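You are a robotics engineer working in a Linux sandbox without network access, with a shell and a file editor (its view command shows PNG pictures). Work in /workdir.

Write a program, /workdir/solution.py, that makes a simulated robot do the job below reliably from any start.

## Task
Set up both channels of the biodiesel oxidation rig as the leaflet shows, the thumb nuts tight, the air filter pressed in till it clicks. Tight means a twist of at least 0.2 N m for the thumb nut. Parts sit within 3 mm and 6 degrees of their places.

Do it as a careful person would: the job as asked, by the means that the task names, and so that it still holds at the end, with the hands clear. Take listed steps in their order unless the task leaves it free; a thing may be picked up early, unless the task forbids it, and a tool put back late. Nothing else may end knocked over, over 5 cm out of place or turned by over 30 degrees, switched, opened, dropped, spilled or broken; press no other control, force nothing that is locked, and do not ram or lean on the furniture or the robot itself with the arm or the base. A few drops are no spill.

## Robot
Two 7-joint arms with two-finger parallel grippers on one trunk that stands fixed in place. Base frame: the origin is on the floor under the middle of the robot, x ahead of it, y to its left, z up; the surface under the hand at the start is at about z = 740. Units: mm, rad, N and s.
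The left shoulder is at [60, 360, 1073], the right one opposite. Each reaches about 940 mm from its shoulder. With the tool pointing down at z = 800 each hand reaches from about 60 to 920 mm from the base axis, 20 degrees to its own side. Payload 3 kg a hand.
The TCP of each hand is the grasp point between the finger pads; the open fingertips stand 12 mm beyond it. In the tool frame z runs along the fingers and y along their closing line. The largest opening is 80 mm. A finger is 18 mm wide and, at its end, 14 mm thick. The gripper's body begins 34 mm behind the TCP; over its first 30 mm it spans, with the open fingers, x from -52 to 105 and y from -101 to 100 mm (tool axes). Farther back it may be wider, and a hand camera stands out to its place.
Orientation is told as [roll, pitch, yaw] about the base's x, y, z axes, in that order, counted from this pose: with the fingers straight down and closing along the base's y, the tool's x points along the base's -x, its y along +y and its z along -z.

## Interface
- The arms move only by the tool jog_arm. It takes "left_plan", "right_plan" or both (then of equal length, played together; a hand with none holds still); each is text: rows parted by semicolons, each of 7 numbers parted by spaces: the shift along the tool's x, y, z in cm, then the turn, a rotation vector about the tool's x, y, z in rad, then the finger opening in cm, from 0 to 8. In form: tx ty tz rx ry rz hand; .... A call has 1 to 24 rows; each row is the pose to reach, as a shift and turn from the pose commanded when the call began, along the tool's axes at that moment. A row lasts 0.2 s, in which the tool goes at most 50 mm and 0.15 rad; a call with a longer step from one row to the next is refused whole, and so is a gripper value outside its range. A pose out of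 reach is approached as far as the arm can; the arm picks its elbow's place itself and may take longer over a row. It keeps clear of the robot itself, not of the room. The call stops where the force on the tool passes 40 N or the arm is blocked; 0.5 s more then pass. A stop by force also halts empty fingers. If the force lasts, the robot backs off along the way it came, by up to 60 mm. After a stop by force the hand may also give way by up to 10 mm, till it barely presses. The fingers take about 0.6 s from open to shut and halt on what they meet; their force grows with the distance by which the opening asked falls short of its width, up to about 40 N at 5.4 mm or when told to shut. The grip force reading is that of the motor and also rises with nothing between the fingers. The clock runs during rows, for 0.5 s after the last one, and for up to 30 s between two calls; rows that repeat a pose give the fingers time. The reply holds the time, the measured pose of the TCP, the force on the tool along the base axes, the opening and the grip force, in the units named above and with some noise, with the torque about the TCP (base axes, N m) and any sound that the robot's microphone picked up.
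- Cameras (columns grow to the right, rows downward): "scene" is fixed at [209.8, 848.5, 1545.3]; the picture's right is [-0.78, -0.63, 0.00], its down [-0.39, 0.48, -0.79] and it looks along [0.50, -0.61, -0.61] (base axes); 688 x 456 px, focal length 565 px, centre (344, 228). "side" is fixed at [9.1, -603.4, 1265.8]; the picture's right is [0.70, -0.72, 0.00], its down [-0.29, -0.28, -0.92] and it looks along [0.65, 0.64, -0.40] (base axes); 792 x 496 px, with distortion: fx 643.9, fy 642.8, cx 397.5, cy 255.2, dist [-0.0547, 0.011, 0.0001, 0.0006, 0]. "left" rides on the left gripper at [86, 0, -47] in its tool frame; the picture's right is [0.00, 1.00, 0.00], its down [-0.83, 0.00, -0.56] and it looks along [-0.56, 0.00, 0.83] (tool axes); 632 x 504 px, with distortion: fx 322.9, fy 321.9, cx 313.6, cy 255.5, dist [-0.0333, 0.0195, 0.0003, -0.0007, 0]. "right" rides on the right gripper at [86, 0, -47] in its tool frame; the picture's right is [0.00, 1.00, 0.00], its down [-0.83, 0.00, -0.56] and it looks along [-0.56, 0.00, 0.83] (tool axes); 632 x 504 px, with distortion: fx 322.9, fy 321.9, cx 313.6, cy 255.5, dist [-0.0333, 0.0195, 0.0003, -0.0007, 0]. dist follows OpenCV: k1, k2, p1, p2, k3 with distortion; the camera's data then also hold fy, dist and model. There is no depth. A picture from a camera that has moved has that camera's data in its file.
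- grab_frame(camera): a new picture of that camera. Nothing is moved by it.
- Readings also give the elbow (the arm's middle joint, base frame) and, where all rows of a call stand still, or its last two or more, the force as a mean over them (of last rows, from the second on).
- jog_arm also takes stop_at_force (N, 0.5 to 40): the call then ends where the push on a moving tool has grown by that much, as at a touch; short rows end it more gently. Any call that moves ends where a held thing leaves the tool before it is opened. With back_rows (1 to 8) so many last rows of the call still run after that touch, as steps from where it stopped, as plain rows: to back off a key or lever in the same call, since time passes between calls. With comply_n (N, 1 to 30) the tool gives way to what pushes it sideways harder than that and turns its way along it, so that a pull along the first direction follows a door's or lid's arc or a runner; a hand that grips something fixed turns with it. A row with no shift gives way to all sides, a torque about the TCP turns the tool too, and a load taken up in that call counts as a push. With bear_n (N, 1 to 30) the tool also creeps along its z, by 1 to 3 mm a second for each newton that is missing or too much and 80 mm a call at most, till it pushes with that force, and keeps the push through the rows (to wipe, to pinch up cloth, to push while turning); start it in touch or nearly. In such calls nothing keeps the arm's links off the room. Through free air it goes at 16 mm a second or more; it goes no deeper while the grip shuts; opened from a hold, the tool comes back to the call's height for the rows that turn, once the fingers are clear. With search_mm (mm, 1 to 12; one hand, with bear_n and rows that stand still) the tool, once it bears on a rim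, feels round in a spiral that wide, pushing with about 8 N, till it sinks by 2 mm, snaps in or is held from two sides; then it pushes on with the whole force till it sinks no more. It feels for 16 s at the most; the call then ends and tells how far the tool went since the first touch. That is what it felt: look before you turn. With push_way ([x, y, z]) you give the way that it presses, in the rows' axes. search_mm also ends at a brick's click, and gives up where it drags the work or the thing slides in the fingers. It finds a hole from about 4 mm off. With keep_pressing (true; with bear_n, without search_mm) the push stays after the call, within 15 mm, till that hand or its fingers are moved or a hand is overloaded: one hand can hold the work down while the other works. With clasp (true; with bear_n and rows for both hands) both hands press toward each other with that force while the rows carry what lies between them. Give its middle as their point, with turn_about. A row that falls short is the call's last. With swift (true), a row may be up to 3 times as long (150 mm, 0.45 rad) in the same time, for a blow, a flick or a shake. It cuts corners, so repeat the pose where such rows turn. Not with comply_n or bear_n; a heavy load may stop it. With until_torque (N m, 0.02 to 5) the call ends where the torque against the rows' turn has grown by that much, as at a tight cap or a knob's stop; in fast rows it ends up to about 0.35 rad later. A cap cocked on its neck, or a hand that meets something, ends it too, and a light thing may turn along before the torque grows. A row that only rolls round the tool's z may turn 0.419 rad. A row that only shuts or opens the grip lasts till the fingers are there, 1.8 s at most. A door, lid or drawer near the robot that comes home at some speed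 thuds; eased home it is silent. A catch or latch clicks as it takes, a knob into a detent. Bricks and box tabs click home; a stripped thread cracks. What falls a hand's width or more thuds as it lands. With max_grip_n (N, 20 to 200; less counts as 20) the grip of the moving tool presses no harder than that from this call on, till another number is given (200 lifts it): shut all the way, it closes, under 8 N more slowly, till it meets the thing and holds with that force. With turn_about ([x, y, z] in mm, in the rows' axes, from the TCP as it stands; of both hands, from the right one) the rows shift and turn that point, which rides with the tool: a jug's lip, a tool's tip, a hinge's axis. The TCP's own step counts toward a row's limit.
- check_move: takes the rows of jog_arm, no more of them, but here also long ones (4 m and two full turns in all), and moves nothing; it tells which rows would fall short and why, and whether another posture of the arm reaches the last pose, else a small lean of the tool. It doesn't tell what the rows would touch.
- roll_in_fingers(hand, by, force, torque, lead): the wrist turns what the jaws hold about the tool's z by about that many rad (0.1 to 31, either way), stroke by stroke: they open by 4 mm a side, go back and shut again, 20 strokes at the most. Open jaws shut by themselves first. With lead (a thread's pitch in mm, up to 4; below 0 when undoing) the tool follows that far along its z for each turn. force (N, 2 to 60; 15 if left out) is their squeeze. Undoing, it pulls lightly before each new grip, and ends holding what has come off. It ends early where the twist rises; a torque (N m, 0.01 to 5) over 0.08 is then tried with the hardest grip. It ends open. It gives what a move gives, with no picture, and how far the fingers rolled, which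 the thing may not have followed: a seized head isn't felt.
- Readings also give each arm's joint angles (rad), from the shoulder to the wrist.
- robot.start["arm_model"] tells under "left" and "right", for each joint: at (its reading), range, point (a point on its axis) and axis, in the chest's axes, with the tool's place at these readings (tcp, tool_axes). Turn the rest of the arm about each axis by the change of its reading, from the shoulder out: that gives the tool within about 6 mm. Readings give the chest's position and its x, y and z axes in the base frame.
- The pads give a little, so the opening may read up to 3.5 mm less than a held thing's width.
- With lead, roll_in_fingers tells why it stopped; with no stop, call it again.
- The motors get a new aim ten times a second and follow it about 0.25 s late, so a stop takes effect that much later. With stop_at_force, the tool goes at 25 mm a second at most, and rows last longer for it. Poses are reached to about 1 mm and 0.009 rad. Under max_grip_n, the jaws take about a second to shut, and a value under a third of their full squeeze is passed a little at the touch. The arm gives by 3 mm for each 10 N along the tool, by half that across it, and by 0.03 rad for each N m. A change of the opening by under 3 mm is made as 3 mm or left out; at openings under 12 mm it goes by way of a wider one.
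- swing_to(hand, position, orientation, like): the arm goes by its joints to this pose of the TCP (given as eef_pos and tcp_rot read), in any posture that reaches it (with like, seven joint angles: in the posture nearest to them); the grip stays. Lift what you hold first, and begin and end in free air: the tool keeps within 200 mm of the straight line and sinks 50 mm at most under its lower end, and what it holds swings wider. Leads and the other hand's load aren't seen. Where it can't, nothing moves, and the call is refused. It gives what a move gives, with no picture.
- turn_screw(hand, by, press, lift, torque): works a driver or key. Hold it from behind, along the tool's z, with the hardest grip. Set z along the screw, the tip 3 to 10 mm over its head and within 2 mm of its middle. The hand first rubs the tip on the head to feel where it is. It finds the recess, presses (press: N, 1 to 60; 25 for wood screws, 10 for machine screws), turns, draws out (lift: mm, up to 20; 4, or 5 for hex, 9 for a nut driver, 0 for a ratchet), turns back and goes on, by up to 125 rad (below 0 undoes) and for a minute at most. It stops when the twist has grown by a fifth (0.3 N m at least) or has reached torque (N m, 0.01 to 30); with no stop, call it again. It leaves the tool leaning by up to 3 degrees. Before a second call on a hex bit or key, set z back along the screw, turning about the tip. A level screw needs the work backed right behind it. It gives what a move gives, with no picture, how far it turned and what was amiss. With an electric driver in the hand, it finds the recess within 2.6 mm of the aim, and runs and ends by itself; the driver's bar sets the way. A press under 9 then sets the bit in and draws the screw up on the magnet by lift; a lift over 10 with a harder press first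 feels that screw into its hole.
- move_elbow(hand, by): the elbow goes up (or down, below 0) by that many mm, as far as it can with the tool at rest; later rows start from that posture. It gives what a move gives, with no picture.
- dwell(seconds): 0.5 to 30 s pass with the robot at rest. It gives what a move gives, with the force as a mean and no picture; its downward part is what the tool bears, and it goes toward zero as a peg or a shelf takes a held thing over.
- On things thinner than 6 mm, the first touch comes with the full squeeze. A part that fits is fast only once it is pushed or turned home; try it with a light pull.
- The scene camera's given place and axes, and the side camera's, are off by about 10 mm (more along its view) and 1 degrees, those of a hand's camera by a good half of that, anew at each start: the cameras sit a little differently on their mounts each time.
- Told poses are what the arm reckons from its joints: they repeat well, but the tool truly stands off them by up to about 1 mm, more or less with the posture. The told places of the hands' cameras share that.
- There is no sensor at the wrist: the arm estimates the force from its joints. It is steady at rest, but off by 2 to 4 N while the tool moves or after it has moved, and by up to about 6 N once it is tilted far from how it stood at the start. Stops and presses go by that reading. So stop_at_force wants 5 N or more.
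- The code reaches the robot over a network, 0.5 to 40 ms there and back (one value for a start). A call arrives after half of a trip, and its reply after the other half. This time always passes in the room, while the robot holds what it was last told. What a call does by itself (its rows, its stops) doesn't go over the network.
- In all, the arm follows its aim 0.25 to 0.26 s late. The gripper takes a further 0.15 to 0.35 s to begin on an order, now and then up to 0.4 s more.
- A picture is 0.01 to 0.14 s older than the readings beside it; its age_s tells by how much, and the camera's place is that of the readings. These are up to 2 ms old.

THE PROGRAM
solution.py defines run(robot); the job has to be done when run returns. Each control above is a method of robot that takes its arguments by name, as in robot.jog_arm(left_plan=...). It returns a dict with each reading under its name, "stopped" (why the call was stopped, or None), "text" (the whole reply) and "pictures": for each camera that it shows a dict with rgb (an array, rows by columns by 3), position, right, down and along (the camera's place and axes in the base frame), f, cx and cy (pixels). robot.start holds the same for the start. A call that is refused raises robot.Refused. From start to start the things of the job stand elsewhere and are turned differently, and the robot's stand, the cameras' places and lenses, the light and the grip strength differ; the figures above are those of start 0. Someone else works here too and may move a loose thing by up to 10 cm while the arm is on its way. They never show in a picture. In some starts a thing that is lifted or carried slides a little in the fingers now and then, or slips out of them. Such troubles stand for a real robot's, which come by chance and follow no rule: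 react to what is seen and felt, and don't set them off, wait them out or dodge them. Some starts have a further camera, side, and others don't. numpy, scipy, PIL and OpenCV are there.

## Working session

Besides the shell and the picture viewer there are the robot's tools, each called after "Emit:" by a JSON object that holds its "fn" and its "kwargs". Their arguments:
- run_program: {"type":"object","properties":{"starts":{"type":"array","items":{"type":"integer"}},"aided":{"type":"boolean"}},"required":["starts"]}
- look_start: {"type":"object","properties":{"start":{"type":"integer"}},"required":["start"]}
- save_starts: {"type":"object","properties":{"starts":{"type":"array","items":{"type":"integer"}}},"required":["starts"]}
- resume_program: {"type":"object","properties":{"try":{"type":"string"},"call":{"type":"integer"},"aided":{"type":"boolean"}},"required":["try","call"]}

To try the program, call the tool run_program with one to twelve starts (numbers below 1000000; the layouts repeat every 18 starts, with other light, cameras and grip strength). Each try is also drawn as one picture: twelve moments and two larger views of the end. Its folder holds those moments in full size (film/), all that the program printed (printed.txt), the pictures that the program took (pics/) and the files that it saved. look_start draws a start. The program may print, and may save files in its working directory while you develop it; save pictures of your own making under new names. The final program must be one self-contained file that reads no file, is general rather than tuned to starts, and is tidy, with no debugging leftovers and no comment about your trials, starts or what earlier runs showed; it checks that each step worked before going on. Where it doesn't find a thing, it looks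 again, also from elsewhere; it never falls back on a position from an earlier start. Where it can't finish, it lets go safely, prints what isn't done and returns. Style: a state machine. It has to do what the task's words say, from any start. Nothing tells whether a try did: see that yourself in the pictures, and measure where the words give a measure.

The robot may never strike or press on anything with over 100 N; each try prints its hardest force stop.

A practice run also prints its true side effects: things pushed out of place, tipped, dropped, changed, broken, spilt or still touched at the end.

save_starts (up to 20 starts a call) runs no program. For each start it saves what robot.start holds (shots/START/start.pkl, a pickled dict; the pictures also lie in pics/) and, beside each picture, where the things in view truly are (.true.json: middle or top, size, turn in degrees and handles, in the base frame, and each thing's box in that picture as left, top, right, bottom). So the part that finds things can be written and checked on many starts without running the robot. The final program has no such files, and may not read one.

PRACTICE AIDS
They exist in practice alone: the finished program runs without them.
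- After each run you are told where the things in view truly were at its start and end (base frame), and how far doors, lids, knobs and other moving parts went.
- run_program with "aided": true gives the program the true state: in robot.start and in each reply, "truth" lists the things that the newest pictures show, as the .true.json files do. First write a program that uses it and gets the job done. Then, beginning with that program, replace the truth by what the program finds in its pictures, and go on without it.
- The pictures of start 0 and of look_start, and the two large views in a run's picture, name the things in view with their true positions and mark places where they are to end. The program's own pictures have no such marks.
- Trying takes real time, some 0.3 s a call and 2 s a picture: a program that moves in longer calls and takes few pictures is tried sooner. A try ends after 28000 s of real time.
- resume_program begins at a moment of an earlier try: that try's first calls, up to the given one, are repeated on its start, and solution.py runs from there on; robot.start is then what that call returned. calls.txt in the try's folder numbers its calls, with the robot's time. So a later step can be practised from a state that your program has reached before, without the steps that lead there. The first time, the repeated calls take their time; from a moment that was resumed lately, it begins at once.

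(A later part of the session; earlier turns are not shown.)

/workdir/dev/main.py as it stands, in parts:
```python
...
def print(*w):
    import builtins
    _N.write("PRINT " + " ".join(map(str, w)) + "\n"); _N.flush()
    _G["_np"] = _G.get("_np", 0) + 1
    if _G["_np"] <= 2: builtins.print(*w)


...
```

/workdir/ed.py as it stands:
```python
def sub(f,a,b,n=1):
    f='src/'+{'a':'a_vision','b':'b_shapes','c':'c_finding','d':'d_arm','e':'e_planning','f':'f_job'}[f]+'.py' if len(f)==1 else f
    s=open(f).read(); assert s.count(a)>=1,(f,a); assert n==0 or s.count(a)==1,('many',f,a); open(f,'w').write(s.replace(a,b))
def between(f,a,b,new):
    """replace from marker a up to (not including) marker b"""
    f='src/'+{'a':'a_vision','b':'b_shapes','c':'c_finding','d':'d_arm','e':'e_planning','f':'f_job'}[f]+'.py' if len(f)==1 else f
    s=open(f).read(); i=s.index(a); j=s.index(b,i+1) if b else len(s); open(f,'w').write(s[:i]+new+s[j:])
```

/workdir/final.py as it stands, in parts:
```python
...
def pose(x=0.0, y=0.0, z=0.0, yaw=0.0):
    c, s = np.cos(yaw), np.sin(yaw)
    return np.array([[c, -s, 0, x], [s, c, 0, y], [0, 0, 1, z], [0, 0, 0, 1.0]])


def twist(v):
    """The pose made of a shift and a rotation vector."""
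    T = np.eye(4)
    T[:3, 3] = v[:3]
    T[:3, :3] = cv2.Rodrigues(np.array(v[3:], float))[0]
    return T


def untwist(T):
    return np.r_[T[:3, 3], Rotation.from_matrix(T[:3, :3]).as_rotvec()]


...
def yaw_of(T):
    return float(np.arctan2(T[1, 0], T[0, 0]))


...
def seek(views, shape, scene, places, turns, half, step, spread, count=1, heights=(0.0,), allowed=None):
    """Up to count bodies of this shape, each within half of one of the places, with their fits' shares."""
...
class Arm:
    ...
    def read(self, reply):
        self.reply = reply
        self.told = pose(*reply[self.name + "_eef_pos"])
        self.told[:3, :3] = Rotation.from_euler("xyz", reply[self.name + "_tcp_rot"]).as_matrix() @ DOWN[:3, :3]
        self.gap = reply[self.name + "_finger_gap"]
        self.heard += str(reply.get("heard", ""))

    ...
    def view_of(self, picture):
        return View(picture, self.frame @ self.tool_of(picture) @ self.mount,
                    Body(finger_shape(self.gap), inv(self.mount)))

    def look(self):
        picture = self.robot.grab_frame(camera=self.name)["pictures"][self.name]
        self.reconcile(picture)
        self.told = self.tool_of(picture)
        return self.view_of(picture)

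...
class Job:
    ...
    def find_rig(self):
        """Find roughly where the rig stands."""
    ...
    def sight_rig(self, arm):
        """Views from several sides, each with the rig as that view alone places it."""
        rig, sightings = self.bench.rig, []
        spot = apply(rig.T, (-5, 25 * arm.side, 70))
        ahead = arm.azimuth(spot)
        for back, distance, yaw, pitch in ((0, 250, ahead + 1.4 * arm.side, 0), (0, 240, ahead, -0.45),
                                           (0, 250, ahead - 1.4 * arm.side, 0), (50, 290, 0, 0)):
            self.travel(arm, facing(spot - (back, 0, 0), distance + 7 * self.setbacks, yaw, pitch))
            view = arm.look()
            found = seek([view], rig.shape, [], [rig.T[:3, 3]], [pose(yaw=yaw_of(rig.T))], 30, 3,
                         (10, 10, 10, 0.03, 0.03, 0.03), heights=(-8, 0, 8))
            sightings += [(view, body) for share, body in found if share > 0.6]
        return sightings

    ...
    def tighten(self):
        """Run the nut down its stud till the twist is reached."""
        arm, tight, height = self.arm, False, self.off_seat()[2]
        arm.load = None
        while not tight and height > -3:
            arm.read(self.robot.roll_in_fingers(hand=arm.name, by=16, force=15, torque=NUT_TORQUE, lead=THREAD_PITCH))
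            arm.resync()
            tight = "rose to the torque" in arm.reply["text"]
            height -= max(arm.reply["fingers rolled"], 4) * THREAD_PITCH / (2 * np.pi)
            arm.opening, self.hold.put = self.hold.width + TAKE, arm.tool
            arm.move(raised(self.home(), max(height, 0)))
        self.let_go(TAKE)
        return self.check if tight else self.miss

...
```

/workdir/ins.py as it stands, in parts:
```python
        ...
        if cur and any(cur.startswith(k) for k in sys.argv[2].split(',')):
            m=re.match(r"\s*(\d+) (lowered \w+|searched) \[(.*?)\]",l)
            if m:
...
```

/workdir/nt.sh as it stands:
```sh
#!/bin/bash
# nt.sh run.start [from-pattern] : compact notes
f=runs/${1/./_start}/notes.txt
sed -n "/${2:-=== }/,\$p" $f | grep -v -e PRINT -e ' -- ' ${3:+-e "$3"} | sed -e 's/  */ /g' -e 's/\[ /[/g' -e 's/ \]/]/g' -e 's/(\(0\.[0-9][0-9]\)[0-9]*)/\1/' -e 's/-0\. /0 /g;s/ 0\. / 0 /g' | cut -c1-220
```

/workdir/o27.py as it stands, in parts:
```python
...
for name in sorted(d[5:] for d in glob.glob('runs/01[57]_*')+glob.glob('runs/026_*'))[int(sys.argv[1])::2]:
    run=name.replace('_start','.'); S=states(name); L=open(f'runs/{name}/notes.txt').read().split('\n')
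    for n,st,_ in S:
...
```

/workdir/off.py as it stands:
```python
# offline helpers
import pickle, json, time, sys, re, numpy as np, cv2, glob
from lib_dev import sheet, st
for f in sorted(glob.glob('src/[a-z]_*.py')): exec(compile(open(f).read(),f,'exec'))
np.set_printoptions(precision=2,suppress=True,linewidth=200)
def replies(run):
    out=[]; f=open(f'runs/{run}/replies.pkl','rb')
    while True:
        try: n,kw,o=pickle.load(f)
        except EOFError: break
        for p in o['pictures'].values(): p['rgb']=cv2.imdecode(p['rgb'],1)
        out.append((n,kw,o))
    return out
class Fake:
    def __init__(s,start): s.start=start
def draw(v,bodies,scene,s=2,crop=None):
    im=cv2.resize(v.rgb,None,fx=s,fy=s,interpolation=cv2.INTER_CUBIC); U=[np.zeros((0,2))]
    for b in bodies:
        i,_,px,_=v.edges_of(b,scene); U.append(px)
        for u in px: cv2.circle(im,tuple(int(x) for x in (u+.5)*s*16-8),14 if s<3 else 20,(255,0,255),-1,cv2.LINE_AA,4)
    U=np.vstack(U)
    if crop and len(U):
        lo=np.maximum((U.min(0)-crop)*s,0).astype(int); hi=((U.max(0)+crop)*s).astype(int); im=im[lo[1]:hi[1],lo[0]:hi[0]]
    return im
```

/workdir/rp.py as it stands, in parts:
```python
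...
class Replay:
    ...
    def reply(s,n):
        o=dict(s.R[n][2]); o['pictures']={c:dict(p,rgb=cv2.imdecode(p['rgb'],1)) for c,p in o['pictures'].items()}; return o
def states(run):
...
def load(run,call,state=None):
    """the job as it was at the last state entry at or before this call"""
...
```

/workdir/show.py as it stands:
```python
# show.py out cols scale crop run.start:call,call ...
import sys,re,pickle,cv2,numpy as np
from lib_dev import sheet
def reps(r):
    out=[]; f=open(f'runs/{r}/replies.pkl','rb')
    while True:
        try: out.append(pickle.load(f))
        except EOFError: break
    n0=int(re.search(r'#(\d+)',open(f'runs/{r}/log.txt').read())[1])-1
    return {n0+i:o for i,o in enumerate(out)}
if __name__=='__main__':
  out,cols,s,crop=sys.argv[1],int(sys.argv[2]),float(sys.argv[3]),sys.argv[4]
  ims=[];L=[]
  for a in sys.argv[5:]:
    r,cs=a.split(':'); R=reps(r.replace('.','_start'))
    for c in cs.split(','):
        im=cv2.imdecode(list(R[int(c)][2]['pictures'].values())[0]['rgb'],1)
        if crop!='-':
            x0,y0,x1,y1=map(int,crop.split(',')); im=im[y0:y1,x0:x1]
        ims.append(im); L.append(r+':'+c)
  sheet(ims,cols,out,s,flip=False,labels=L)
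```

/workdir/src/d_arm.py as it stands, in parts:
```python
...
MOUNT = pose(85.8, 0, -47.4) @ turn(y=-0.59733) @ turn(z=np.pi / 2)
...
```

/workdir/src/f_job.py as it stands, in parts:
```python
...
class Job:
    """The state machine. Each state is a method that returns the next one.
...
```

```bash
cd /workdir; cat sum.sh; for f in runs/031_*/notes.txt; do echo "## $f"; awk '/^===/{s=$2$3} /SETBACK|SLID|BLOCKED|Trace|searched|PRINT|harder/{print s, $0}' $f | sed 's/  */ /g' | cut -c1-110; grep -h "rolled.*True" $f | sed 's/  */ /g' | cut -c1-80;  grep -h " pressed " $f | sed 's/  */ /g'| cut -c1-100; done
```

```text
#!/bin/bash
# sum.sh run : events
for d in runs/$1_start*; do echo "## $d: $(awk '/^===/{s=$2 $3} /SETBACK/{printf "%s%s@%s:%s ", (s!=p?s:""), "", $1, $4; p=s} /SLID/{printf "[slid %s@%s] ", s, $1}' $d/notes.txt | tr -d "[]'()" | cut -c1-600)"; done
## runs/031_start103/notes.txt
[('cover',-1)] 152 in hand 0.38 0.79 [-0.13 0.07 -0.26 -0.01 -2.97 1.88] [ -0.14 -0.01 0.15 0.09 -51.22 28.39]
[('cover',-1)] 157 searched [-0.09 0.05 0.1 ] [0.7 0.5 2.5] stopped in row 2 (right hand): it sank and bears a
[('cover',1)] 175 searched [-1.05 0.03 -0.52] [4.8 3.2 9.4] None
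[('head',1)] 192 searched [-1.73 -0.1 -0.15] [2.7 1.3 2.2] stopped in row 2 (left hand): it sank and bears aga
[('head',-1)] 204 SETBACK 1 approach
[('head',-1)] 207 SETBACK 2 search
[('head',-1)] 225 in hand 0.79 0.90 [-0.04 0.03 0.13 -0.1 1.35 0.46] [ -0.8 0.02 0.69 -0.12 -11.21 -1.38] SLID
[('head',-1)] 226 searched [-0.52 -0.5 -0.34] [0.8 0.6 1.7] stopped in row 2 (right hand): it sank and bears a
[('lance',1)] 294 searched [0.28 0.66 1.25] [ 2.3 -0.3 3.8] stopped in row 2 (left hand): it sank and bears ag
[('bridge',-1)] 354 searched [-0.56 -0.29 0.79] [2.1 0.4 1.8] stopped in row 2 (right hand): it sank and bears
 245 rolled 7.43 True -0.30 [-1.02 -0.19 -0.05] 
 265 rolled 9.18 True -0.83 [-0.56 -0.65 0.96] snap
 46 pressed [ 1.2 -0.94 0.71] [-6.8 5.9 28.3] snap
## runs/031_start108/notes.txt
 9 SETBACK 1 calibrate
 17 SETBACK 2 calibrate
[('head',-1)] 216 SETBACK 1 choose
[('head',-1)] 229 searched [ 1.07 0.06 -0.08] [ 0.7 -2.9 1.8] stopped in row 2 (right hand): it sank and bears
[('nut',-1)] 240 SETBACK 1 recover
[('nut',-1)] 240 SETBACK 2 search
[('lance',-1)] 302 searched [-1.23 0.06 1.21] [-0.3 -0.4 -0.7] stopped in row 2 (left hand): it sank and bears
 264 rolled 6.93 True -0.17 [-0.31 -0.07 -0.33] thud
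 286 rolled 11.13 True -3.97 [-0.14 0.78 -1.21] snap
 62 pressed [1.39 0.38 0.99] [-7.9 5. 28.5] snap
## runs/031_start109/notes.txt
[('cover',-1)] 154 in hand 0.32 0.81 [ 0.15 -0.01 0.18 -0.15 0.68 -0.22] [ -0.69 0.01 1.59 -0.68 67.12 -32.7 ]
[('cover',-1)] 159 searched [ 1.43 1.49 -0.3 ] [-1.7 -1.6 0.9] stopped in row 2 (right hand): it sank and bear
[('cover',1)] 172 in hand 0.82 0.94 [ 0.06 -0.09 -0.18 -0.15 -10. -10.37] [ -0.06 0.04 0.01 0.03 -20.9 -18.37]
[('head',1)] 191 searched [ 0.9 -0.06 -0.4 ] [ 0.3 -0.9 -0.2] stopped in row 2 (left hand): it sank and bears 
[('head',-1)] 206 SETBACK 1 choose
[('head',-1)] 219 searched [-0.44 -1.05 0.04] [-2. -0.5 2.6] stopped in row 2 (right hand): it sank and bears 
[('electrode',-1)] 312 in hand 0.47 0.64 [-0.01 0.08 0.03 -1.02 -1.78 -0.01] [-0. 0.04 2.47 -0.43 -1.09 -0.01]
 238 rolled 7.52 True 0.00 [-0.2 -0.03 1.07] 
 259 rolled 10.75 True -0.96 [-0.28 0.21 0.84] snap
 46 pressed [ 0.86 -0.86 0.21] [-13.7 3.6 28.2] snap
## runs/031_start110/notes.txt
[('probe',0)] 57 in hand 0.47 0.83 [ 0.01 -0.01 0. 0.35 0.08 0.01] [0.04 0.01 1.83 0.02 0.92 0. ] SLID
[('cover',-1)] 158 searched [1.08 0.35 0.22] [-1.3 0.2 0.4] stopped in row 2 (right hand): it sank and bears a
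[('cover',1)] 176 searched [-0.5 0.22 -0.2 ] [1.1 1. 0.1] stopped in row 2 (left hand): it sank and bears agai
[('head',-1)] 209 searched [-0.99 -0.33 -0.3 ] [ 0.2 0.2 -1.1] stopped in row 2 (right hand): it sank and bear
[('lance',1)] 277 searched [-0.02 -1.25 0.44] [-2.9 1.7 9.7] None
[('electrode',-1)] 304 in hand 0.45 0.78 [ 0.01 0.05 -0.02 -0.46 1.1 -0.02] [-0.03 0.02 1.37 -0.26 -0.84 -0.03
[('bridge',-1)] 337 searched [-0.13 -0.09 0.91] [-0.5 1.5 1. ] stopped in row 2 (right hand): it sank and bear
 228 rolled 8.52 True -0.17 [-0.73 0.86 -0.1 ] 
 248 rolled 6.58 True 0.56 [ 0.05 -0. 1.63] snap
 46 pressed [ 1.79 -0.33 1.39] [-9.2 4.9 28.3] snap
## runs/031_start111/notes.txt
[('sleeve',-1)] 72 in hand 0.20 0.93 [ 0.01 0.01 0.01 -0.12 0.35 -0.01] [ 0.06 0.07 2.8 -0.09 -1.46 -0.03] SLI
[('sleeve',1)] 80 SETBACK 1 search
[('cover',-1)] 168 searched [-0.71 -0.18 -0.43] [-0.3 0.3 -0.6] stopped in row 2 (right hand): it sank and bea
[('cover',1)] 185 in hand 0.32 0.81 [-0.22 0.04 -0.15 -0.18 1.18 1.57] [-0.65 0.04 0.2 -0.54 74.83 -4.47] SLID
[('head',-1)] 214 SETBACK 1 choose
[('head',-1)] 227 searched [ 2.03 0.79 -0.45] [1.1 0.8 1. ] stopped in row 2 (right hand): it sank and bears a
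[('lance',-1)] 283 searched [-0.55 -0.78 0.7 ] [0.5 1.9 1.7] stopped in row 2 (left hand): it sank and bears a
[('electrode',-1)] 323 in hand 0.46 0.70 [-0.01 -0.07 -0.03 1.06 0.53 0.08] [ 0.03 -0.08 9.04 1.46 24.99 -0.04
[('bridge',1)] 340 searched [-0.47 -0.28 0.61] [-0.4 0.9 -0.5] stopped in row 2 (right hand): it sank and bear
[('bridge',-1)] 355 in hand 0.47 0.70 [ 0.02 -0.04 -0. 0.12 0.47 -1.6 ] [ 0.01 -0.06 2.87 0.6 0.55 -2.55] SLID
 246 rolled 6.93 True -0.05 [ 0.5 -0.17 0.9 ] 
 266 rolled 10.18 True -0.53 [-0.09 0.11 1.16] snap
 46 pressed [ 0.04 -1.05 0.82] [-9.6 4.8 27.9] snap
## runs/031_start112/notes.txt
[('head',1)] 186 SETBACK 1 choose
[('head',1)] 199 searched [ 1.25 -0.32 -0.39] [-0.2 -0.4 2.1] stopped in row 2 (left hand): it sank and bears 
[('lance',-1)] 269 searched [-0.62 -0.37 0.41] [-6.5 1.3 10.6] None
 233 rolled 10.51 True 1.49 [-0.78 -0.43 2.45] 
 253 rolled 9.08 True 0.07 [-0.6 -0.47 1.14] snap
 46 pressed [ 1.3 -0.55 0.06] [-7.7 5.9 28. ] snap
## runs/031_start113/notes.txt
[('cover',1)] 175 searched [0.99 0.3 0.12] [-0.8 -0.2 -0.1] stopped in row 2 (left hand): it sank and bears ag
[('head',1)] 192 searched [ 1.32 -0.39 -0.59] [-1.1 0. 2. ] stopped in row 2 (left hand): it sank and bears ag
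[('lance',-1)] 262 searched [ 0.5 -3.71 0.94] [-5.3 -5.5 8.4] None
[('lance',1)] 278 searched [0.53 0.23 1.06] [-2. -0.3 1. ] stopped in row 2 (left hand): it sank and bears aga
[('electrode',1)] 291 in hand 0.74 0.85 [-0.11 0.06 -0.2 -0.48 -0.49 0.76] [ 0.42 0.05 -0.67 -0.52 -11.37 0.89
 226 rolled 7.42 True -0.27 [-0.5 0.02 -0.42] 
 246 rolled 9.02 True -0.66 [-0.33 -0.89 0.9 ] snap
 46 pressed [1.44 0.19 0.63] [-8.8 4.5 26.9] snap
## runs/031_start114/notes.txt
[('sleeve',-1)] 75 searched [-0.39 -0.52 0.3 ] [ 0.6 -1. 0.5] stopped in row 2 (right hand): it sank and bears
[('cover',1)] 177 searched [-0.11 0.09 0.18] [ 1.8 -1.3 1.8] stopped in row 2 (left hand): it sank and bears a
[('head',1)] 192 SETBACK 1 choose
[('head',1)] 205 searched [0.3 0.97 0.26] [ 0.6 -0.3 0.7] stopped in row 2 (left hand): it sank and bears agai
[('head',-1)] 217 SETBACK 1 recover
[('head',-1)] 217 SETBACK 2 search
[('head',-1)] 237 searched [-0.18 -0.79 0.15] [ 1.5 -0.9 0.4] stopped in row 2 (right hand): it sank and bears
[('lance',-1)] 292 searched [ 0.02 -0.39 0.93] [ 0.3 -3.1 3. ] stopped in row 2 (left hand): it sank and bears
 256 rolled 6.39 True 0.30 [ 0.21 -0.03 0.44] thud
 276 rolled 12.67 True -1.06 [-0.43 0.12 1.83] snap
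 46 pressed [ 0.95 -0.2 1.34] [-5.6 2. 27.1] snap
```

View /workdir/runs/031_start103/film.png

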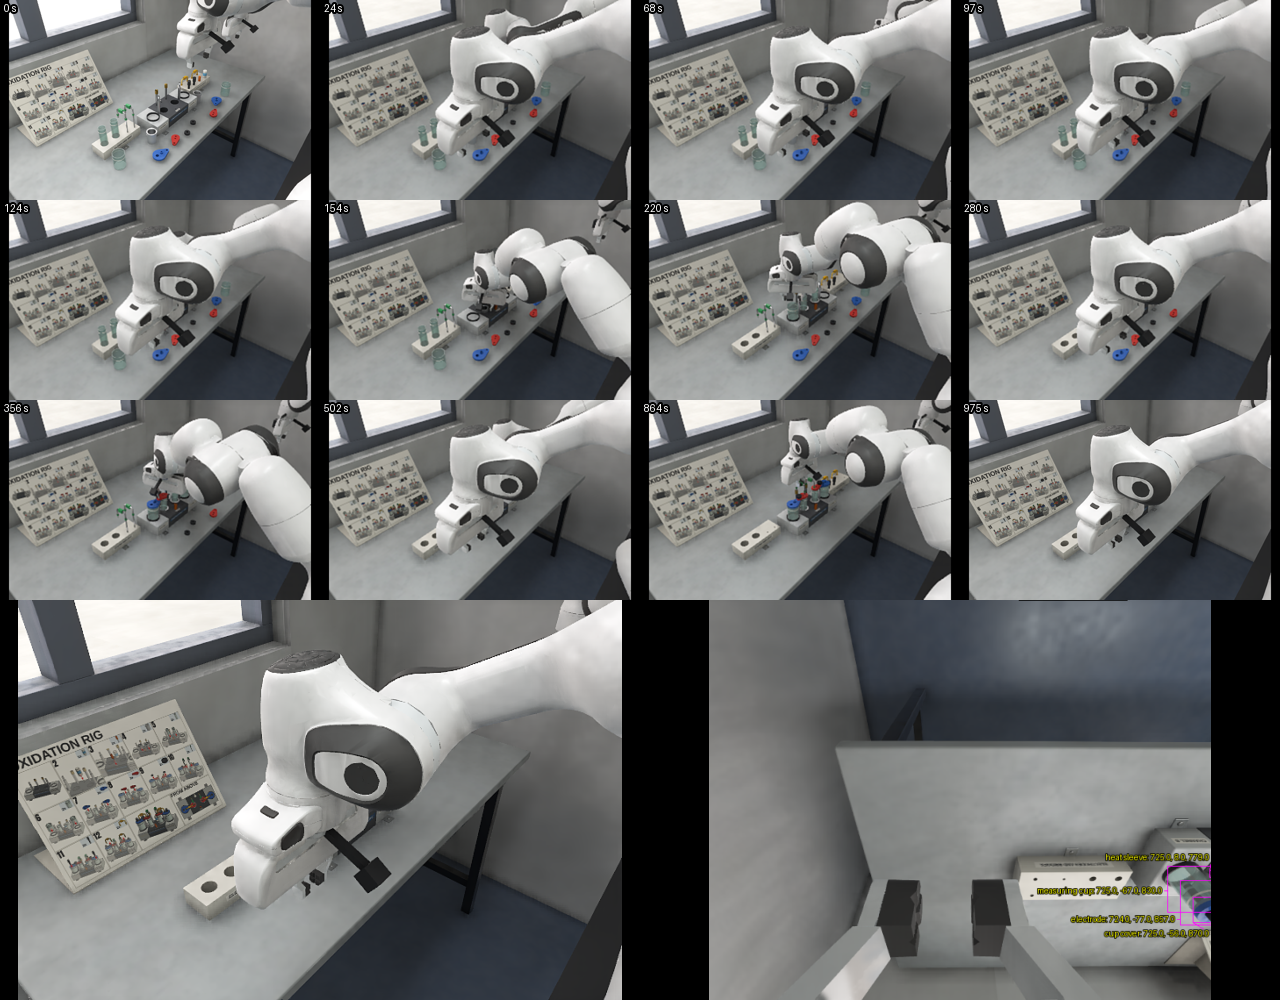

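```bash
cd /workdir && head -40 runs/031_start108/notes.txt | sed 's/  */ /g' | cut -c1-200; grep -h calibrated runs/031_*/notes.txt runs/026_*/notes.txt | awk '{printf "%s ", $3}'; echo; ./nt.sh 031.108 "=== \[('nut', 1" | head -24;  ./nt.sh 031.103 "=== \[('head', -1" | head -24
```

```text
 0 -- find_rig
 0 -- calibrate
 9 SETBACK 1 calibrate
 9 -- calibrate
 17 SETBACK 2 calibrate
 17 -- calibrate
 25 calibrated 4 [ 4.9 -9.87 15.88 0. -0.01 0. ] [725.26 50.37 740.21 0. 0. -0. ] [-1.13 0.86 -0.06 -0.06 0.04 -0.22]
 27 look [ 0.17 0.18 0.01 -0.62 0.39 -0.45] [0.93] [564.]
 29 look [ 0.12 0.24 0.02 -0.68 0.37 -0.6 ] [0.8] [202.]
 29 glass rack 0.87 [776.54 341.98 740.21 0. 0. -0. ]
 38 calibrated 4 [-2.98 -4.64 -3.65 0. 0. -0.01] [725.22 49.2 739.9 0. 0. -0. ] [-0.58 -0.19 0.02 0.06 -0.09 0.01]
 40 look [ 0.03 0.03 0.03 -0.1 -0.03 0.07] [0.93 0. ] [536. 0.]
 42 look [ 0.01 -0.02 -0.03 0.02 0.15 0.03] [0.87 0. ] [287. 0.]
 42 electrode rack 0.90 [ 776.72 -244.93 740.21 0. 0. -0. ]
 42 standing cover 0.95 [581.25 329.32 740.21 -0. -0. -1.66] True
 42 standing cover 0.90 [ 594.3 -216.88 740.21 0. 0. 1.9 ] True
 42 standing head 0.96 [575.56 168.41 740.21 0. 0. 2.16] True
 42 standing head 0.93 [596.43 -86.98 740.21 0. 0. -0.86] True
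 42 standing cup 0.79 [ 595.2 -306.36 740.21 0. 0. 0. ] True
 42 standing cup 0.74 [608.86 402.41 740.21 0. 0. 0. ] True
 42 standing sleeve 0.83 [668.1 232.2 740.21 0. 0. 0. ] True
 42 standing sleeve 0.80 [ 685.7 -179.38 740.21 0. 0. 0. ] True
 42 standing nut 0.98 [573.46 51.13 740.21 0. 0. 0. ] True
 42 standing nut 0.94 [573.43 51.23 740.21 0. 0. 0. ] False
 42 standing nut 0.94 [628.19 87.56 740.21 0. 0. 0. ] True
 42 standing nut 0.92 [628.09 87.7 740.21 0. 0. 0. ] 0
 42 -- search
=== [('filter', 0)] call 42 t=64
 42 plan filter right seat 0.76 [ 756.53 -319.88 832.21] 0.04 [775.26 50.28 853.21] -2.31 0.16
 42 -- approach
 44 look [-0.3 -0.25 -0.08 0.45 -0.5 -0.11] [0. 0. 0.86] [ 0. 0. 107.]
 44 refit 0.87 156.00 [0. 0. 0.]
 44 located 0.87 [-0.06 0.06 0.01 0.27 4.56 -0.01]
 44 -- grasp
 46 down True [-0.19 -0.3 0.35 0. -0. -0. ]
 47 gap 20.70 [0.6 0.6 1.3]
 48 look [-0.35 -0.03 -0.07 0.05 -0.47 0.04] [0. 0. 0.9] [ 0. 0. 55.]
 48 gripped [0.86] [113.] [ 0.08 -0.32 0.01 4.94 3.58 0.12] [ 0.45 -0.03 -0.31]
 48 -- carry
 50 -- align
4 4 4 4 4 4 4 4 4 4 4 4 4 4 4 4 4 4 4 4 4 4 4 4 4 4 4 4 4 4 4 4 
=== [('nut', 1)] call 268 t=618
 268 plan nut left seat 7.64 [628.19 87.56 756.21] -0.13 [725.41 127.37 897.21] -1.57 0.00
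 271 look [-0.05 0.16 -0.05 -0.17 -0.13 0.15] [0.72 0.9 0.] [74. 10. 0.]
 271 refit 0.97 83.00 [0. 0 0.]
 271 located 0.97 [-0.3 0.14 0 0. 0 0.]
 273 down True [-0.13 -0.18 0.16 0 0. 0.]
 274 gap 24.20 [0.5 0 -0.2]
 275 look [0. 0 0. 0 0 -0.] [0. 0 0.] [0. 0 0.]
 275 gripped [0.63] [48.] [-0.98 0.63 -0.02 0 0. -0.23] [0.77 0.28 -0.39]
 277 look [0.02 -0.13 -0.3 0.22 -0.02 0.03] [0.86 0 0.] [225. 0 0.]
 277 in hand 0.89 0.89 [-0.01 0.04 0.05 0.07 -0.98 0.04] [-0.02 0.04 0.05 0.08 -3.86 0.39] 
 278 hover [-0.7 0.13 15.2]
 279 lowered True [0 0.23 7.8] [0. 0.1 1.3]
 280 rolled 16.00 False 4.62 [0.24 0.49 5.3] snap
 282 rolled 16.00 False 1.43 [0.38 0.44 1.31] snap
 284 rolled 16.00 False -1.75 [1.07 0.62 -0.3] snap
 286 rolled 11.13 True -3.97 [-0.14 0.78 -1.21] snap
 290 look [0.01 -0.07 -0.01 0.01 -0.19 0.32] [0.73 0.95 0.5] [404. 64. 42.]
 290 check 0.84 83.00 [0.12 0 0.05 0.43 -0.16 0.]
=== [('lance', -1)] call 290 t=900
 290 plan lance left seat 7.54 [780.87 258.47 887.13] -0.00 [750.43 15.4 918.71] -0.01 0.00
 292 look [-0.04 0.4 0.13 -0.72 -0.2 0.02] [0.7 0.67 0.] [121. 96. 0.]
 292 refit 0.92 116.00 [0. 0 0.]
 292 located 0.92 [-0.14 -0.41 -0.01 -0.65 4.52 3.54]
=== [('head', -1)] call 196 t=360
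 196 plan head right seat 6.14 [553.75 -81.5 756.56] 1.62 [725.36 8.69 882.56] 1.33 0.00
 199 look [-0.01 0.01 -0.01 -0.02 -0.02 -0.] [0. 0 0.] [2. 0 0.]
 199 refit 0.98 157.00 [0. 0 0.]
 199 located 0.98 [-0.27 0.06 0 0. 0 3.81]
 201 down True [-0.22 -0.23 -0.96 0 0 0.]
 202 gap 0.00 [0.8 0 2.6]
 204 SETBACK 1 approach
 207 look [-0.01 0.01 -0.01 -0.01 -0.02 -0.] [0. 0 0.] [2. 0 0.]
 207 refit 0.02 157.00 [4.5 -1.5 0.]
 207 located 0.02 [3.05 3.96 0 0. 0 7.4]
 207 SETBACK 2 search
 209 look [-0.18 0.08 -0.05 -0.27 -0.52 0.34] [0.76 0 0.82] [237. 0 11.]
 211 look [-0.14 0.08 -0.13 -0.16 -0.43 -0.08] [0.71 0 0.6] [79. 0 5.]
 213 look [-0.15 0.16 0.12 0.21 -0.32 0.54] [0.81 0 0.85] [122. 0 70.]
 213 search ['head'] [557.35 -93.19 747.06] 3
 213 try head 0.94 16.36 [585.25 -154.11 747.5] 0.00
 213 try head 0.62 10.37 [585.66 -154.05 753.32] 3.13
 213 try head 0.36 3.33 [581.8 -155.05 751.18] 3.10
 213 found head [585.25 -154.11 747.5] 0.00
=== [('head', -1)] call 213 t=386
 213 plan head right seat 6.14 [580.97 -142.37 757.] 1.68 [725.36 8.69 882.56] 1.33 0.00
 215 look [-0.09 0.14 -0.15 -0.26 -0.28 -0.11] [0.85 0 0.] [24. 0 0.]
 215 refit 0.99 157.00 [0. 0 0.]
```

```bash
cd /workdir && cat > o29.py <<'EOF'
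exec(open('rp.py').read())
M=[]
for f in sorted(glob.glob('runs/01[5789]_*/notes.txt')+glob.glob('runs/026_*/notes.txt')+glob.glob('runs/031_*/notes.txt')):
    for l in open(f):
        if 'calibrated' in l: M.append([float(x) for x in re.findall(r'\[(.*?)\]',l)[0].split()])
M=np.array(M); print(len(M),'mean',M.mean(0),'std',M.std(0),'min',M.min(0),'max',M.max(0))
VERB=False
R=reps('031_start108'); job=load('031.108',0,'calibrate'); arm=job.arms[1]; rig=job.bench.rig; print(untwist(rig.T))
for n in range(1,25):
    if R[n][0]=='grab_frame':
        view=arm.view_of(job.robot.reply(n)['pictures']['left']); txt=''
        for hs in ((-8,0,8),np.arange(-24,25,8),np.arange(-30,31,6)):
            t=time.time(); found=seek([view], rig.shape, [], [rig.T[:3, 3]], [pose(yaw=yaw_of(rig.T))], 30, 3,(10, 10, 10, 0.03, 0.03, 0.03), heights=hs)
            txt+=' | %.2f %s %.2fs'%(found[0][0],untwist(found[0][1].T)[:3].round(),time.time()-t)
        print(n,txt)
EOF
python3 o29.py
```

```text
64 mean [ 0.62 -0.52  0.51 -0.    0.    0.  ] std [3.91 3.9  6.81 0.01 0.01 0.01] min [ -8.24  -9.87 -14.6   -0.02  -0.01  -0.01] max [ 6.77  7.83 15.88  0.01  0.01  0.01]
[726.9   47.87 740.     0.     0.     0.  ]
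3  | 0.61 [728.  49. 752.] 0.15s | 0.92 [727.  49. 759.] 0.07s | 0.92 [727.  49. 759.] 0.07s
5  | 0.48 [725.  44. 751.] 0.13s | 0.90 [717.  51. 757.] 0.06s | 0.90 [717.  51. 757.] 0.06s
7  | 0.57 [723.  50. 752.] 0.14s | 0.88 [724.  51. 760.] 0.07s | 0.88 [724.  51. 760.] 0.08s
9  | 0.92 [725.  48. 760.] 0.14s | 0.91 [725.  48. 760.] 0.07s | 0.92 [725.  48. 760.] 0.07s
11  | 0.59 [730.  50. 752.] 0.13s | 0.92 [727.  49. 759.] 0.07s | 0.92 [727.  49. 759.] 0.07s
13  | 0.83 [717.  51. 757.] 0.14s | 0.89 [717.  51. 758.] 0.06s | 0.89 [717.  51. 758.] 0.07s
15  | 0.61 [723.  48. 757.] 0.13s | 0.88 [724.  51. 760.] 0.07s | 0.88 [724.  51. 760.] 0.07s
17  | 0.91 [725.  48. 760.] 0.13s | 0.91 [725.  48. 760.] 0.06s | 0.91 [725.  48. 760.] 0.07s
19  | 0.63 [730.  50. 754.] 0.13s | 0.91 [728.  49. 759.] 0.07s | 0.91 [728.  49. 759.] 0.07s
21  | 0.76 [719.  50. 756.] 0.13s | 0.92 [716.  51. 758.] 0.06s | 0.92 [717.  51. 758.] 0.07s
23  | 0.85 [723.  51. 760.] 0.13s | 0.87 [723.  51. 760.] 0.07s | 0.87 [723.  51. 760.] 0.07s
```

```bash
cd /workdir && python3 - <<'EOF'
from ed import *
sub('f','heights=(-8, 0, 8))','heights=np.arange(-30, 31, 6))')
EOF
cat > o30.py <<'EOF'
exec(open('rp.py').read())
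rng=np.random.default_rng(int(sys.argv[1]))
for name in sorted(d[5:] for d in glob.glob('runs/031_*')+glob.glob('runs/026_*'))[int(sys.argv[1])::2]:
    R=reps(name); L=[l for l in open(f'runs/{name}/notes.txt') if 'calibrated' in l]
    true={s:MOUNT@twist([float(x) for x in re.findall(r'\[(.*?)\]',l)[0].split()[:3]]+[0,0,0]) for s,l in zip((1,-1),L)}
    out=[]
    for rep in range(4):
        rob=Replay(R,0); rob.start=rob.reply(0); job=Job(rob)
        for s,arm in job.arms.items(): arm.mount=true[s]@twist(rng.choice([-1,1],6)*[11,11,20,.015,.015,.015]*rng.uniform(.6,1,6))
        job.first_views=lambda:(a.view_of(rob.start['pictures'][a.name]) for a in job.arms.values())
        if job.find_rig()!=job.calibrate: out.append('none'); continue
        rig=job.bench.rig; sh=[]
        for n in [n for n in sorted(R) if R[n][0]=='grab_frame'][:4]:
            view=job.arms[1].view_of(rob.reply(n)['pictures']['left'])
            f=seek([view], rig.shape, [], [rig.T[:3, 3]], [pose(yaw=yaw_of(rig.T))], 30, 3,(10, 10, 10, 0.03, 0.03, 0.03), heights=np.arange(-30,31,6))
            sh.append(f[0][0] if f else 0)
        out.append('%s %.0f %s'%((rig.T[:2,3]-(725,50)).round(),1e3*yaw_of(rig.T),np.sort(sh)[:2]))
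    print(name,*out,sep=' | ',flush=True)
EOF
(python3 o30.py 0 > /tmp/a0.txt & python3 o30.py 1 > /tmp/a1.txt; wait); cat /tmp/a[01].txt | sed 's/  */ /g'
```

```text
026_start100 | [23. -4.] -7 [0.85 0.86] | [-12. -17.] -6 [0.85 0.86] | [ -8. -18.] -21 [0.85 0.86] | [ 5. 11.] 9 [0.85 0.86]
026_start102 | [-22. -16.] 13 [0.55 0.84] | [21. 16.] 30 [0.77 0.83] | [-30. 1.] 22 [0.37 0.82] | [ 8. -15.] 10 [0.84 0.85]
026_start104 | [-16. 14.] 1 [0.8 0.85] | [-21. -3.] -15 [0.82 0.84] | [26. 15.] 7 [0.81 0.85] | [16. 13.] 12 [0.81 0.85]
026_start106 | [ 7. 13.] -18 [0.86 0.88] | [-20. -18.] -5 [0.61 0.88] | [-0. 1.] -4 [0.87 0.88] | [ -4. -16.] -0 [0.87 0.89]
031_start103 | [23. 4.] 13 [0.88 0.88] | [-6. 18.] 6 [0.87 0.9 ] | [10. -1.] 23 [0.88 0.9 ] | [11. 6.] 9 [0.88 0.88]
031_start109 | [ 0. 15.] 29 [0.88 0.89] | [27. 16.] 29 [0.86 0.9 ] | [25. 15.] 26 [0.89 0.9 ] | [-5. 7.] -5 [0.88 0.9 ]
031_start111 | [-3. 10.] -9 [0.87 0.88] | [ 11. -17.] -18 [0.87 0.88] | [2. 8.] 14 [0.87 0.87] | [ 2. -1.] -23 [0.87 0.88]
031_start113 | [-13. -2.] -9 [0.86 0.88] | [-6. -9.] 4 [0.86 0.88] | [ 2. -23.] -32 [0.58 0.87] | [ 6. 11.] -16 [0.86 0.88]
026_start101 | [ 7. -22.] -9 [0.87 0.88] | [ 3. -3.] -29 [0.87 0.87] | [14. 9.] -10 [0.87 0.88] | [-19. -20.] -31 [0.8 0.87]
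026_start103 | [26. 6.] 9 [0.87 0.88] | [23. 5.] 30 [0.87 0.88] | [6. 6.] 13 [0.86 0.89] | [ -7. -11.] 15 [0.87 0.89]
026_start105 | [ 3. 14.] 7 [0.87 0.88] | [16. -2.] -8 [0.83 0.88] | [26. 16.] 11 [0.87 0.88] | [-13. -0.] -27 [0.87 0.88]
026_start107 | [6. 5.] -15 [0.88 0.88] | [ -3. -15.] -15 [0.88 0.88] | [ -1. -14.] 3 [0.88 0.88] | [-9. 4.] 0 [0.88 0.88]
031_start108 | [17. 1.] 21 [0.88 0.89] | [4. 1.] -0 [0.88 0.9 ] | [-9. -8.] -15 [0.88 0.89] | [ 8. -12.] 6 [0.88 0.89]
031_start110 | [16. 5.] -18 [0.87 0.87] | [14. -6.] 15 [0.86 0.87] | [ 2. -15.] 2 [0.86 0.87] | [-1. 16.] -2 [0.86 0.87]
031_start112 | [-24. -10.] -17 [0.86 0.87] | [-22. -12.] -6 [0.85 0.87] | [ 9. 19.] -6 [0.84 0.86] | [7. 2.] 18 [0.86 0.86]
031_start114 | [ 6. -4.] 12 [0.86 0.86] | [-16. -16.] -25 [0.86 0.87] | [6. 4.] -18 [0.86 0.86] | [-12. -12.] -1 [0.86 0.88]
```

```bash
cd /workdir && python3 - <<'EOF'
from ed import *
sub('f','[pose(yaw=yaw_of(rig.T))], 30, 3,','[pose(yaw=yaw_of(rig.T))], 42, 3,')
sub('f','while not tight and height > -3:','while not tight and height > -9:')
EOF
for s in 108 109 111 112 114; do echo "## $s"; awk '/^===/{s=$2$3} /plan|SETBACK|found/{if (s ~ /head|nut/) print s, $0}' runs/031_start$s/notes.txt | sed 's/  */ /g' | cut -c1-140; done; python3 - <<'EOF'
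import re,glob,numpy as np
for f in sorted(glob.glob('/workdir/runs/031_*/notes.txt')):
    step=None; out=[]; L=open(f).read().split('\n')
    for i,l in enumerate(L):
        m=re.match(r"=== \[\('(\w+)', (-?\d)\)",l)
        if m: step=(m[1],int(m[2]))
        if '-- thread' in l:
            low=L[i+2]; txt=re.findall(r'\[.*?\]',low)[0]
            ih=L[i+4] if 'in hand' in L[i+4] else ''
            sw=[float(x) for x in re.findall(r'\[(.*?)\]',ih)[1].split()][4] if ih else 0
            out.append('%s%+d z%.1f sw%.0f'%(step[0][0],step[1],float(txt.strip('[]').split()[2]),sw))
    print(f.split('/')[-2],*out,sep=' | ')
EOF
```

```text
## 108
[('head',1)] 191 plan head left seat 5.90 [575.56 168.41 757.21] -0.74 [725.34 92.37 883.21] -1.33 0.00
[('head',-1)] 205 plan head right aside 9.67 [604.61 -96.44 757.21] 0.70 [ 604.81 -191.9 757.21] -0.01 0.00
[('head',-1)] 216 SETBACK 1 choose
[('head',-1)] 216 plan head right seat 6.14 [ 605.54 -179.75 757. ] 1.33 [725.18 8.37 883.21] 1.33 0.00
[('nut',-1)] 233 plan nut right seat 7.86 [573.46 51.13 756.21] 0.65 [725.12 -26.63 897.21] 1.53 0.00
[('nut',-1)] 240 SETBACK 1 recover
[('nut',-1)] 240 SETBACK 2 search
[('nut',-1)] 247 found nut [572.75 51.29 747. ] 0.00
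[('nut',-1)] 247 plan nut right seat 7.86 [572.75 51.29 756. ] 0.65 [725.12 -26.63 897.21] 1.53 0.00
[('nut',1)] 268 plan nut left seat 7.64 [628.19 87.56 756.21] -0.13 [725.41 127.37 897.21] -1.57 0.00
## 109
[('head',1)] 178 plan head left seat 5.90 [567.68 167.27 756.88] -0.96 [724.61 91.38 882.88] -1.33 0.00
[('head',-1)] 195 plan head right aside 9.62 [585.26 -80.03 756.88] 0.00 [ 604.01 -192.87 756.88] -0.01 0.00
[('head',-1)] 206 SETBACK 1 choose
[('head',-1)] 206 plan head right seat 6.14 [ 604.05 -180.39 757. ] 1.34 [724.43 7.38 882.88] 1.33 0.00
[('nut',-1)] 223 plan nut right seat 7.73 [582.06 44.93 755.88] 0.61 [724.35 -27.62 896.88] 1.57 0.00
[('nut',1)] 242 plan nut left seat 7.61 [593.59 96.35 755.88] -0.48 [724.68 126.38 896.88] -1.53 0.00
## 111
[('head',1)] 188 plan head left seat 5.90 [560.33 153.05 756.94] -1.20 [725.21 92.04 882.94] -1.33 0.00
[('head',-1)] 203 plan head right aside 9.65 [605.68 -70.85 756.94] 0.11 [ 605.18 -192.45 756.94] -0.01 0.00
[('head',-1)] 214 SETBACK 1 choose
[('head',-1)] 214 plan head right seat 6.14 [ 605.39 -180.03 757. ] 1.33 [725.2 8.04 882.94] 1.33 0.00
[('nut',-1)] 231 plan nut right seat 7.84 [580.43 8.92 755.94] 0.61 [725.2 -26.96 896.94] 1.53 0.00
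[('nut',1)] 250 plan nut left seat 5.81 [626.2 61.87 755.94] -0.13 [725.21 127.04 896.94] -1.53 0.00
## 112
[('head',1)] 175 plan head left aside 9.51 [564.83 178.06 757.25] -0.03 [605.93 292.77 757.25] -0.02 0.00
[('head',1)] 186 SETBACK 1 choose
[('head',1)] 186 plan head left seat 5.90 [605.88 281.38 757. ] -1.33 [726.06 92.35 883.25] -1.33 0.00
[('head',-1)] 203 plan head right seat 5.49 [567.62 -40.76 757.25] 2.13 [726.11 8.35 883.25] 1.57 0.00
[('nut',-1)] 218 plan nut right seat 7.71 [547.61 46.39 756.25] 0.70 [726.14 -26.65 897.25] 1.57 0.00
[('nut',1)] 237 plan nut left seat 7.73 [623.87 89.42 756.25] -0.17 [726.04 127.35 897.25] -1.48 0.00
## 114
[('head',1)] 181 plan head left aside 8.65 [617.27 229.81 756.93] -0.32 [604.66 292.62 756.93] -0.07 0.00
[('head',1)] 192 SETBACK 1 choose
[('head',1)] 192 plan head left seat 5.90 [606.51 279.63 757. ] -1.34 [725.43 91.93 882.93] -1.33 0.00
[('head',-1)] 209 plan head right seat 6.14 [556.27 -43.25 756.93] 1.55 [725.34 7.93 882.93] 1.33 0.00
[('head',-1)] 217 SETBACK 1 recover
[('head',-1)] 217 SETBACK 2 search
[('head',-1)] 223 found head [584.46 63.12 747.5 ] 0.00
[('head',-1)] 223 plan head right seat 5.31 [594.31 55.42 757. ] -0.54 [725.34 7.93 882.93] 1.69 0.00
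[('nut',-1)] 241 plan nut right seat 7.75 [551.29 98.33 755.93] 0.74 [725.3 -27.07 896.93] 1.57 0.00
[('nut',1)] 260 plan nut left seat 7.73 [601.24 149.08 755.93] -0.39 [725.47 126.93 896.93] -1.53 0.00
031_start103 | c-1 z4.6 sw-7 | c+1 z2.9 sw17 | h+1 z3.9 sw-2 | h-1 z4.4 sw-11
031_start108 | c-1 z2.1 sw0 | c+1 z0.4 sw0 | h+1 z0.2 sw0 | h-1 z6.4 sw-0
031_start109 | c-1 z3.8 sw-4 | c+1 z0.3 sw0 | h+1 z3.1 sw-5 | h-1 z4.2 sw8
031_start110 | c-1 z3.1 sw2 | c+1 z3.9 sw3 | h+1 z0.1 sw0 | h-1 z3.9 sw10
031_start111 | c-1 z4.0 sw-1 | c+1 z2.5 sw75 | h+1 z-0.2 sw0 | h-1 z3.7 sw-1
031_start112 | c-1 z0.3 sw0 | c+1 z-0.1 sw0 | h+1 z3.2 sw-4 | h-1 z-0.1 sw0
031_start113 | c-1 z-0.1 sw0 | c+1 z3.9 sw6 | h+1 z3.6 sw-1 | h-1 z-0.2 sw0
031_start114 | c-1 z0.1 sw0 | c+1 z4.2 sw4 | h+1 z7.1 sw-1 | h-1 z4.0 sw1
```

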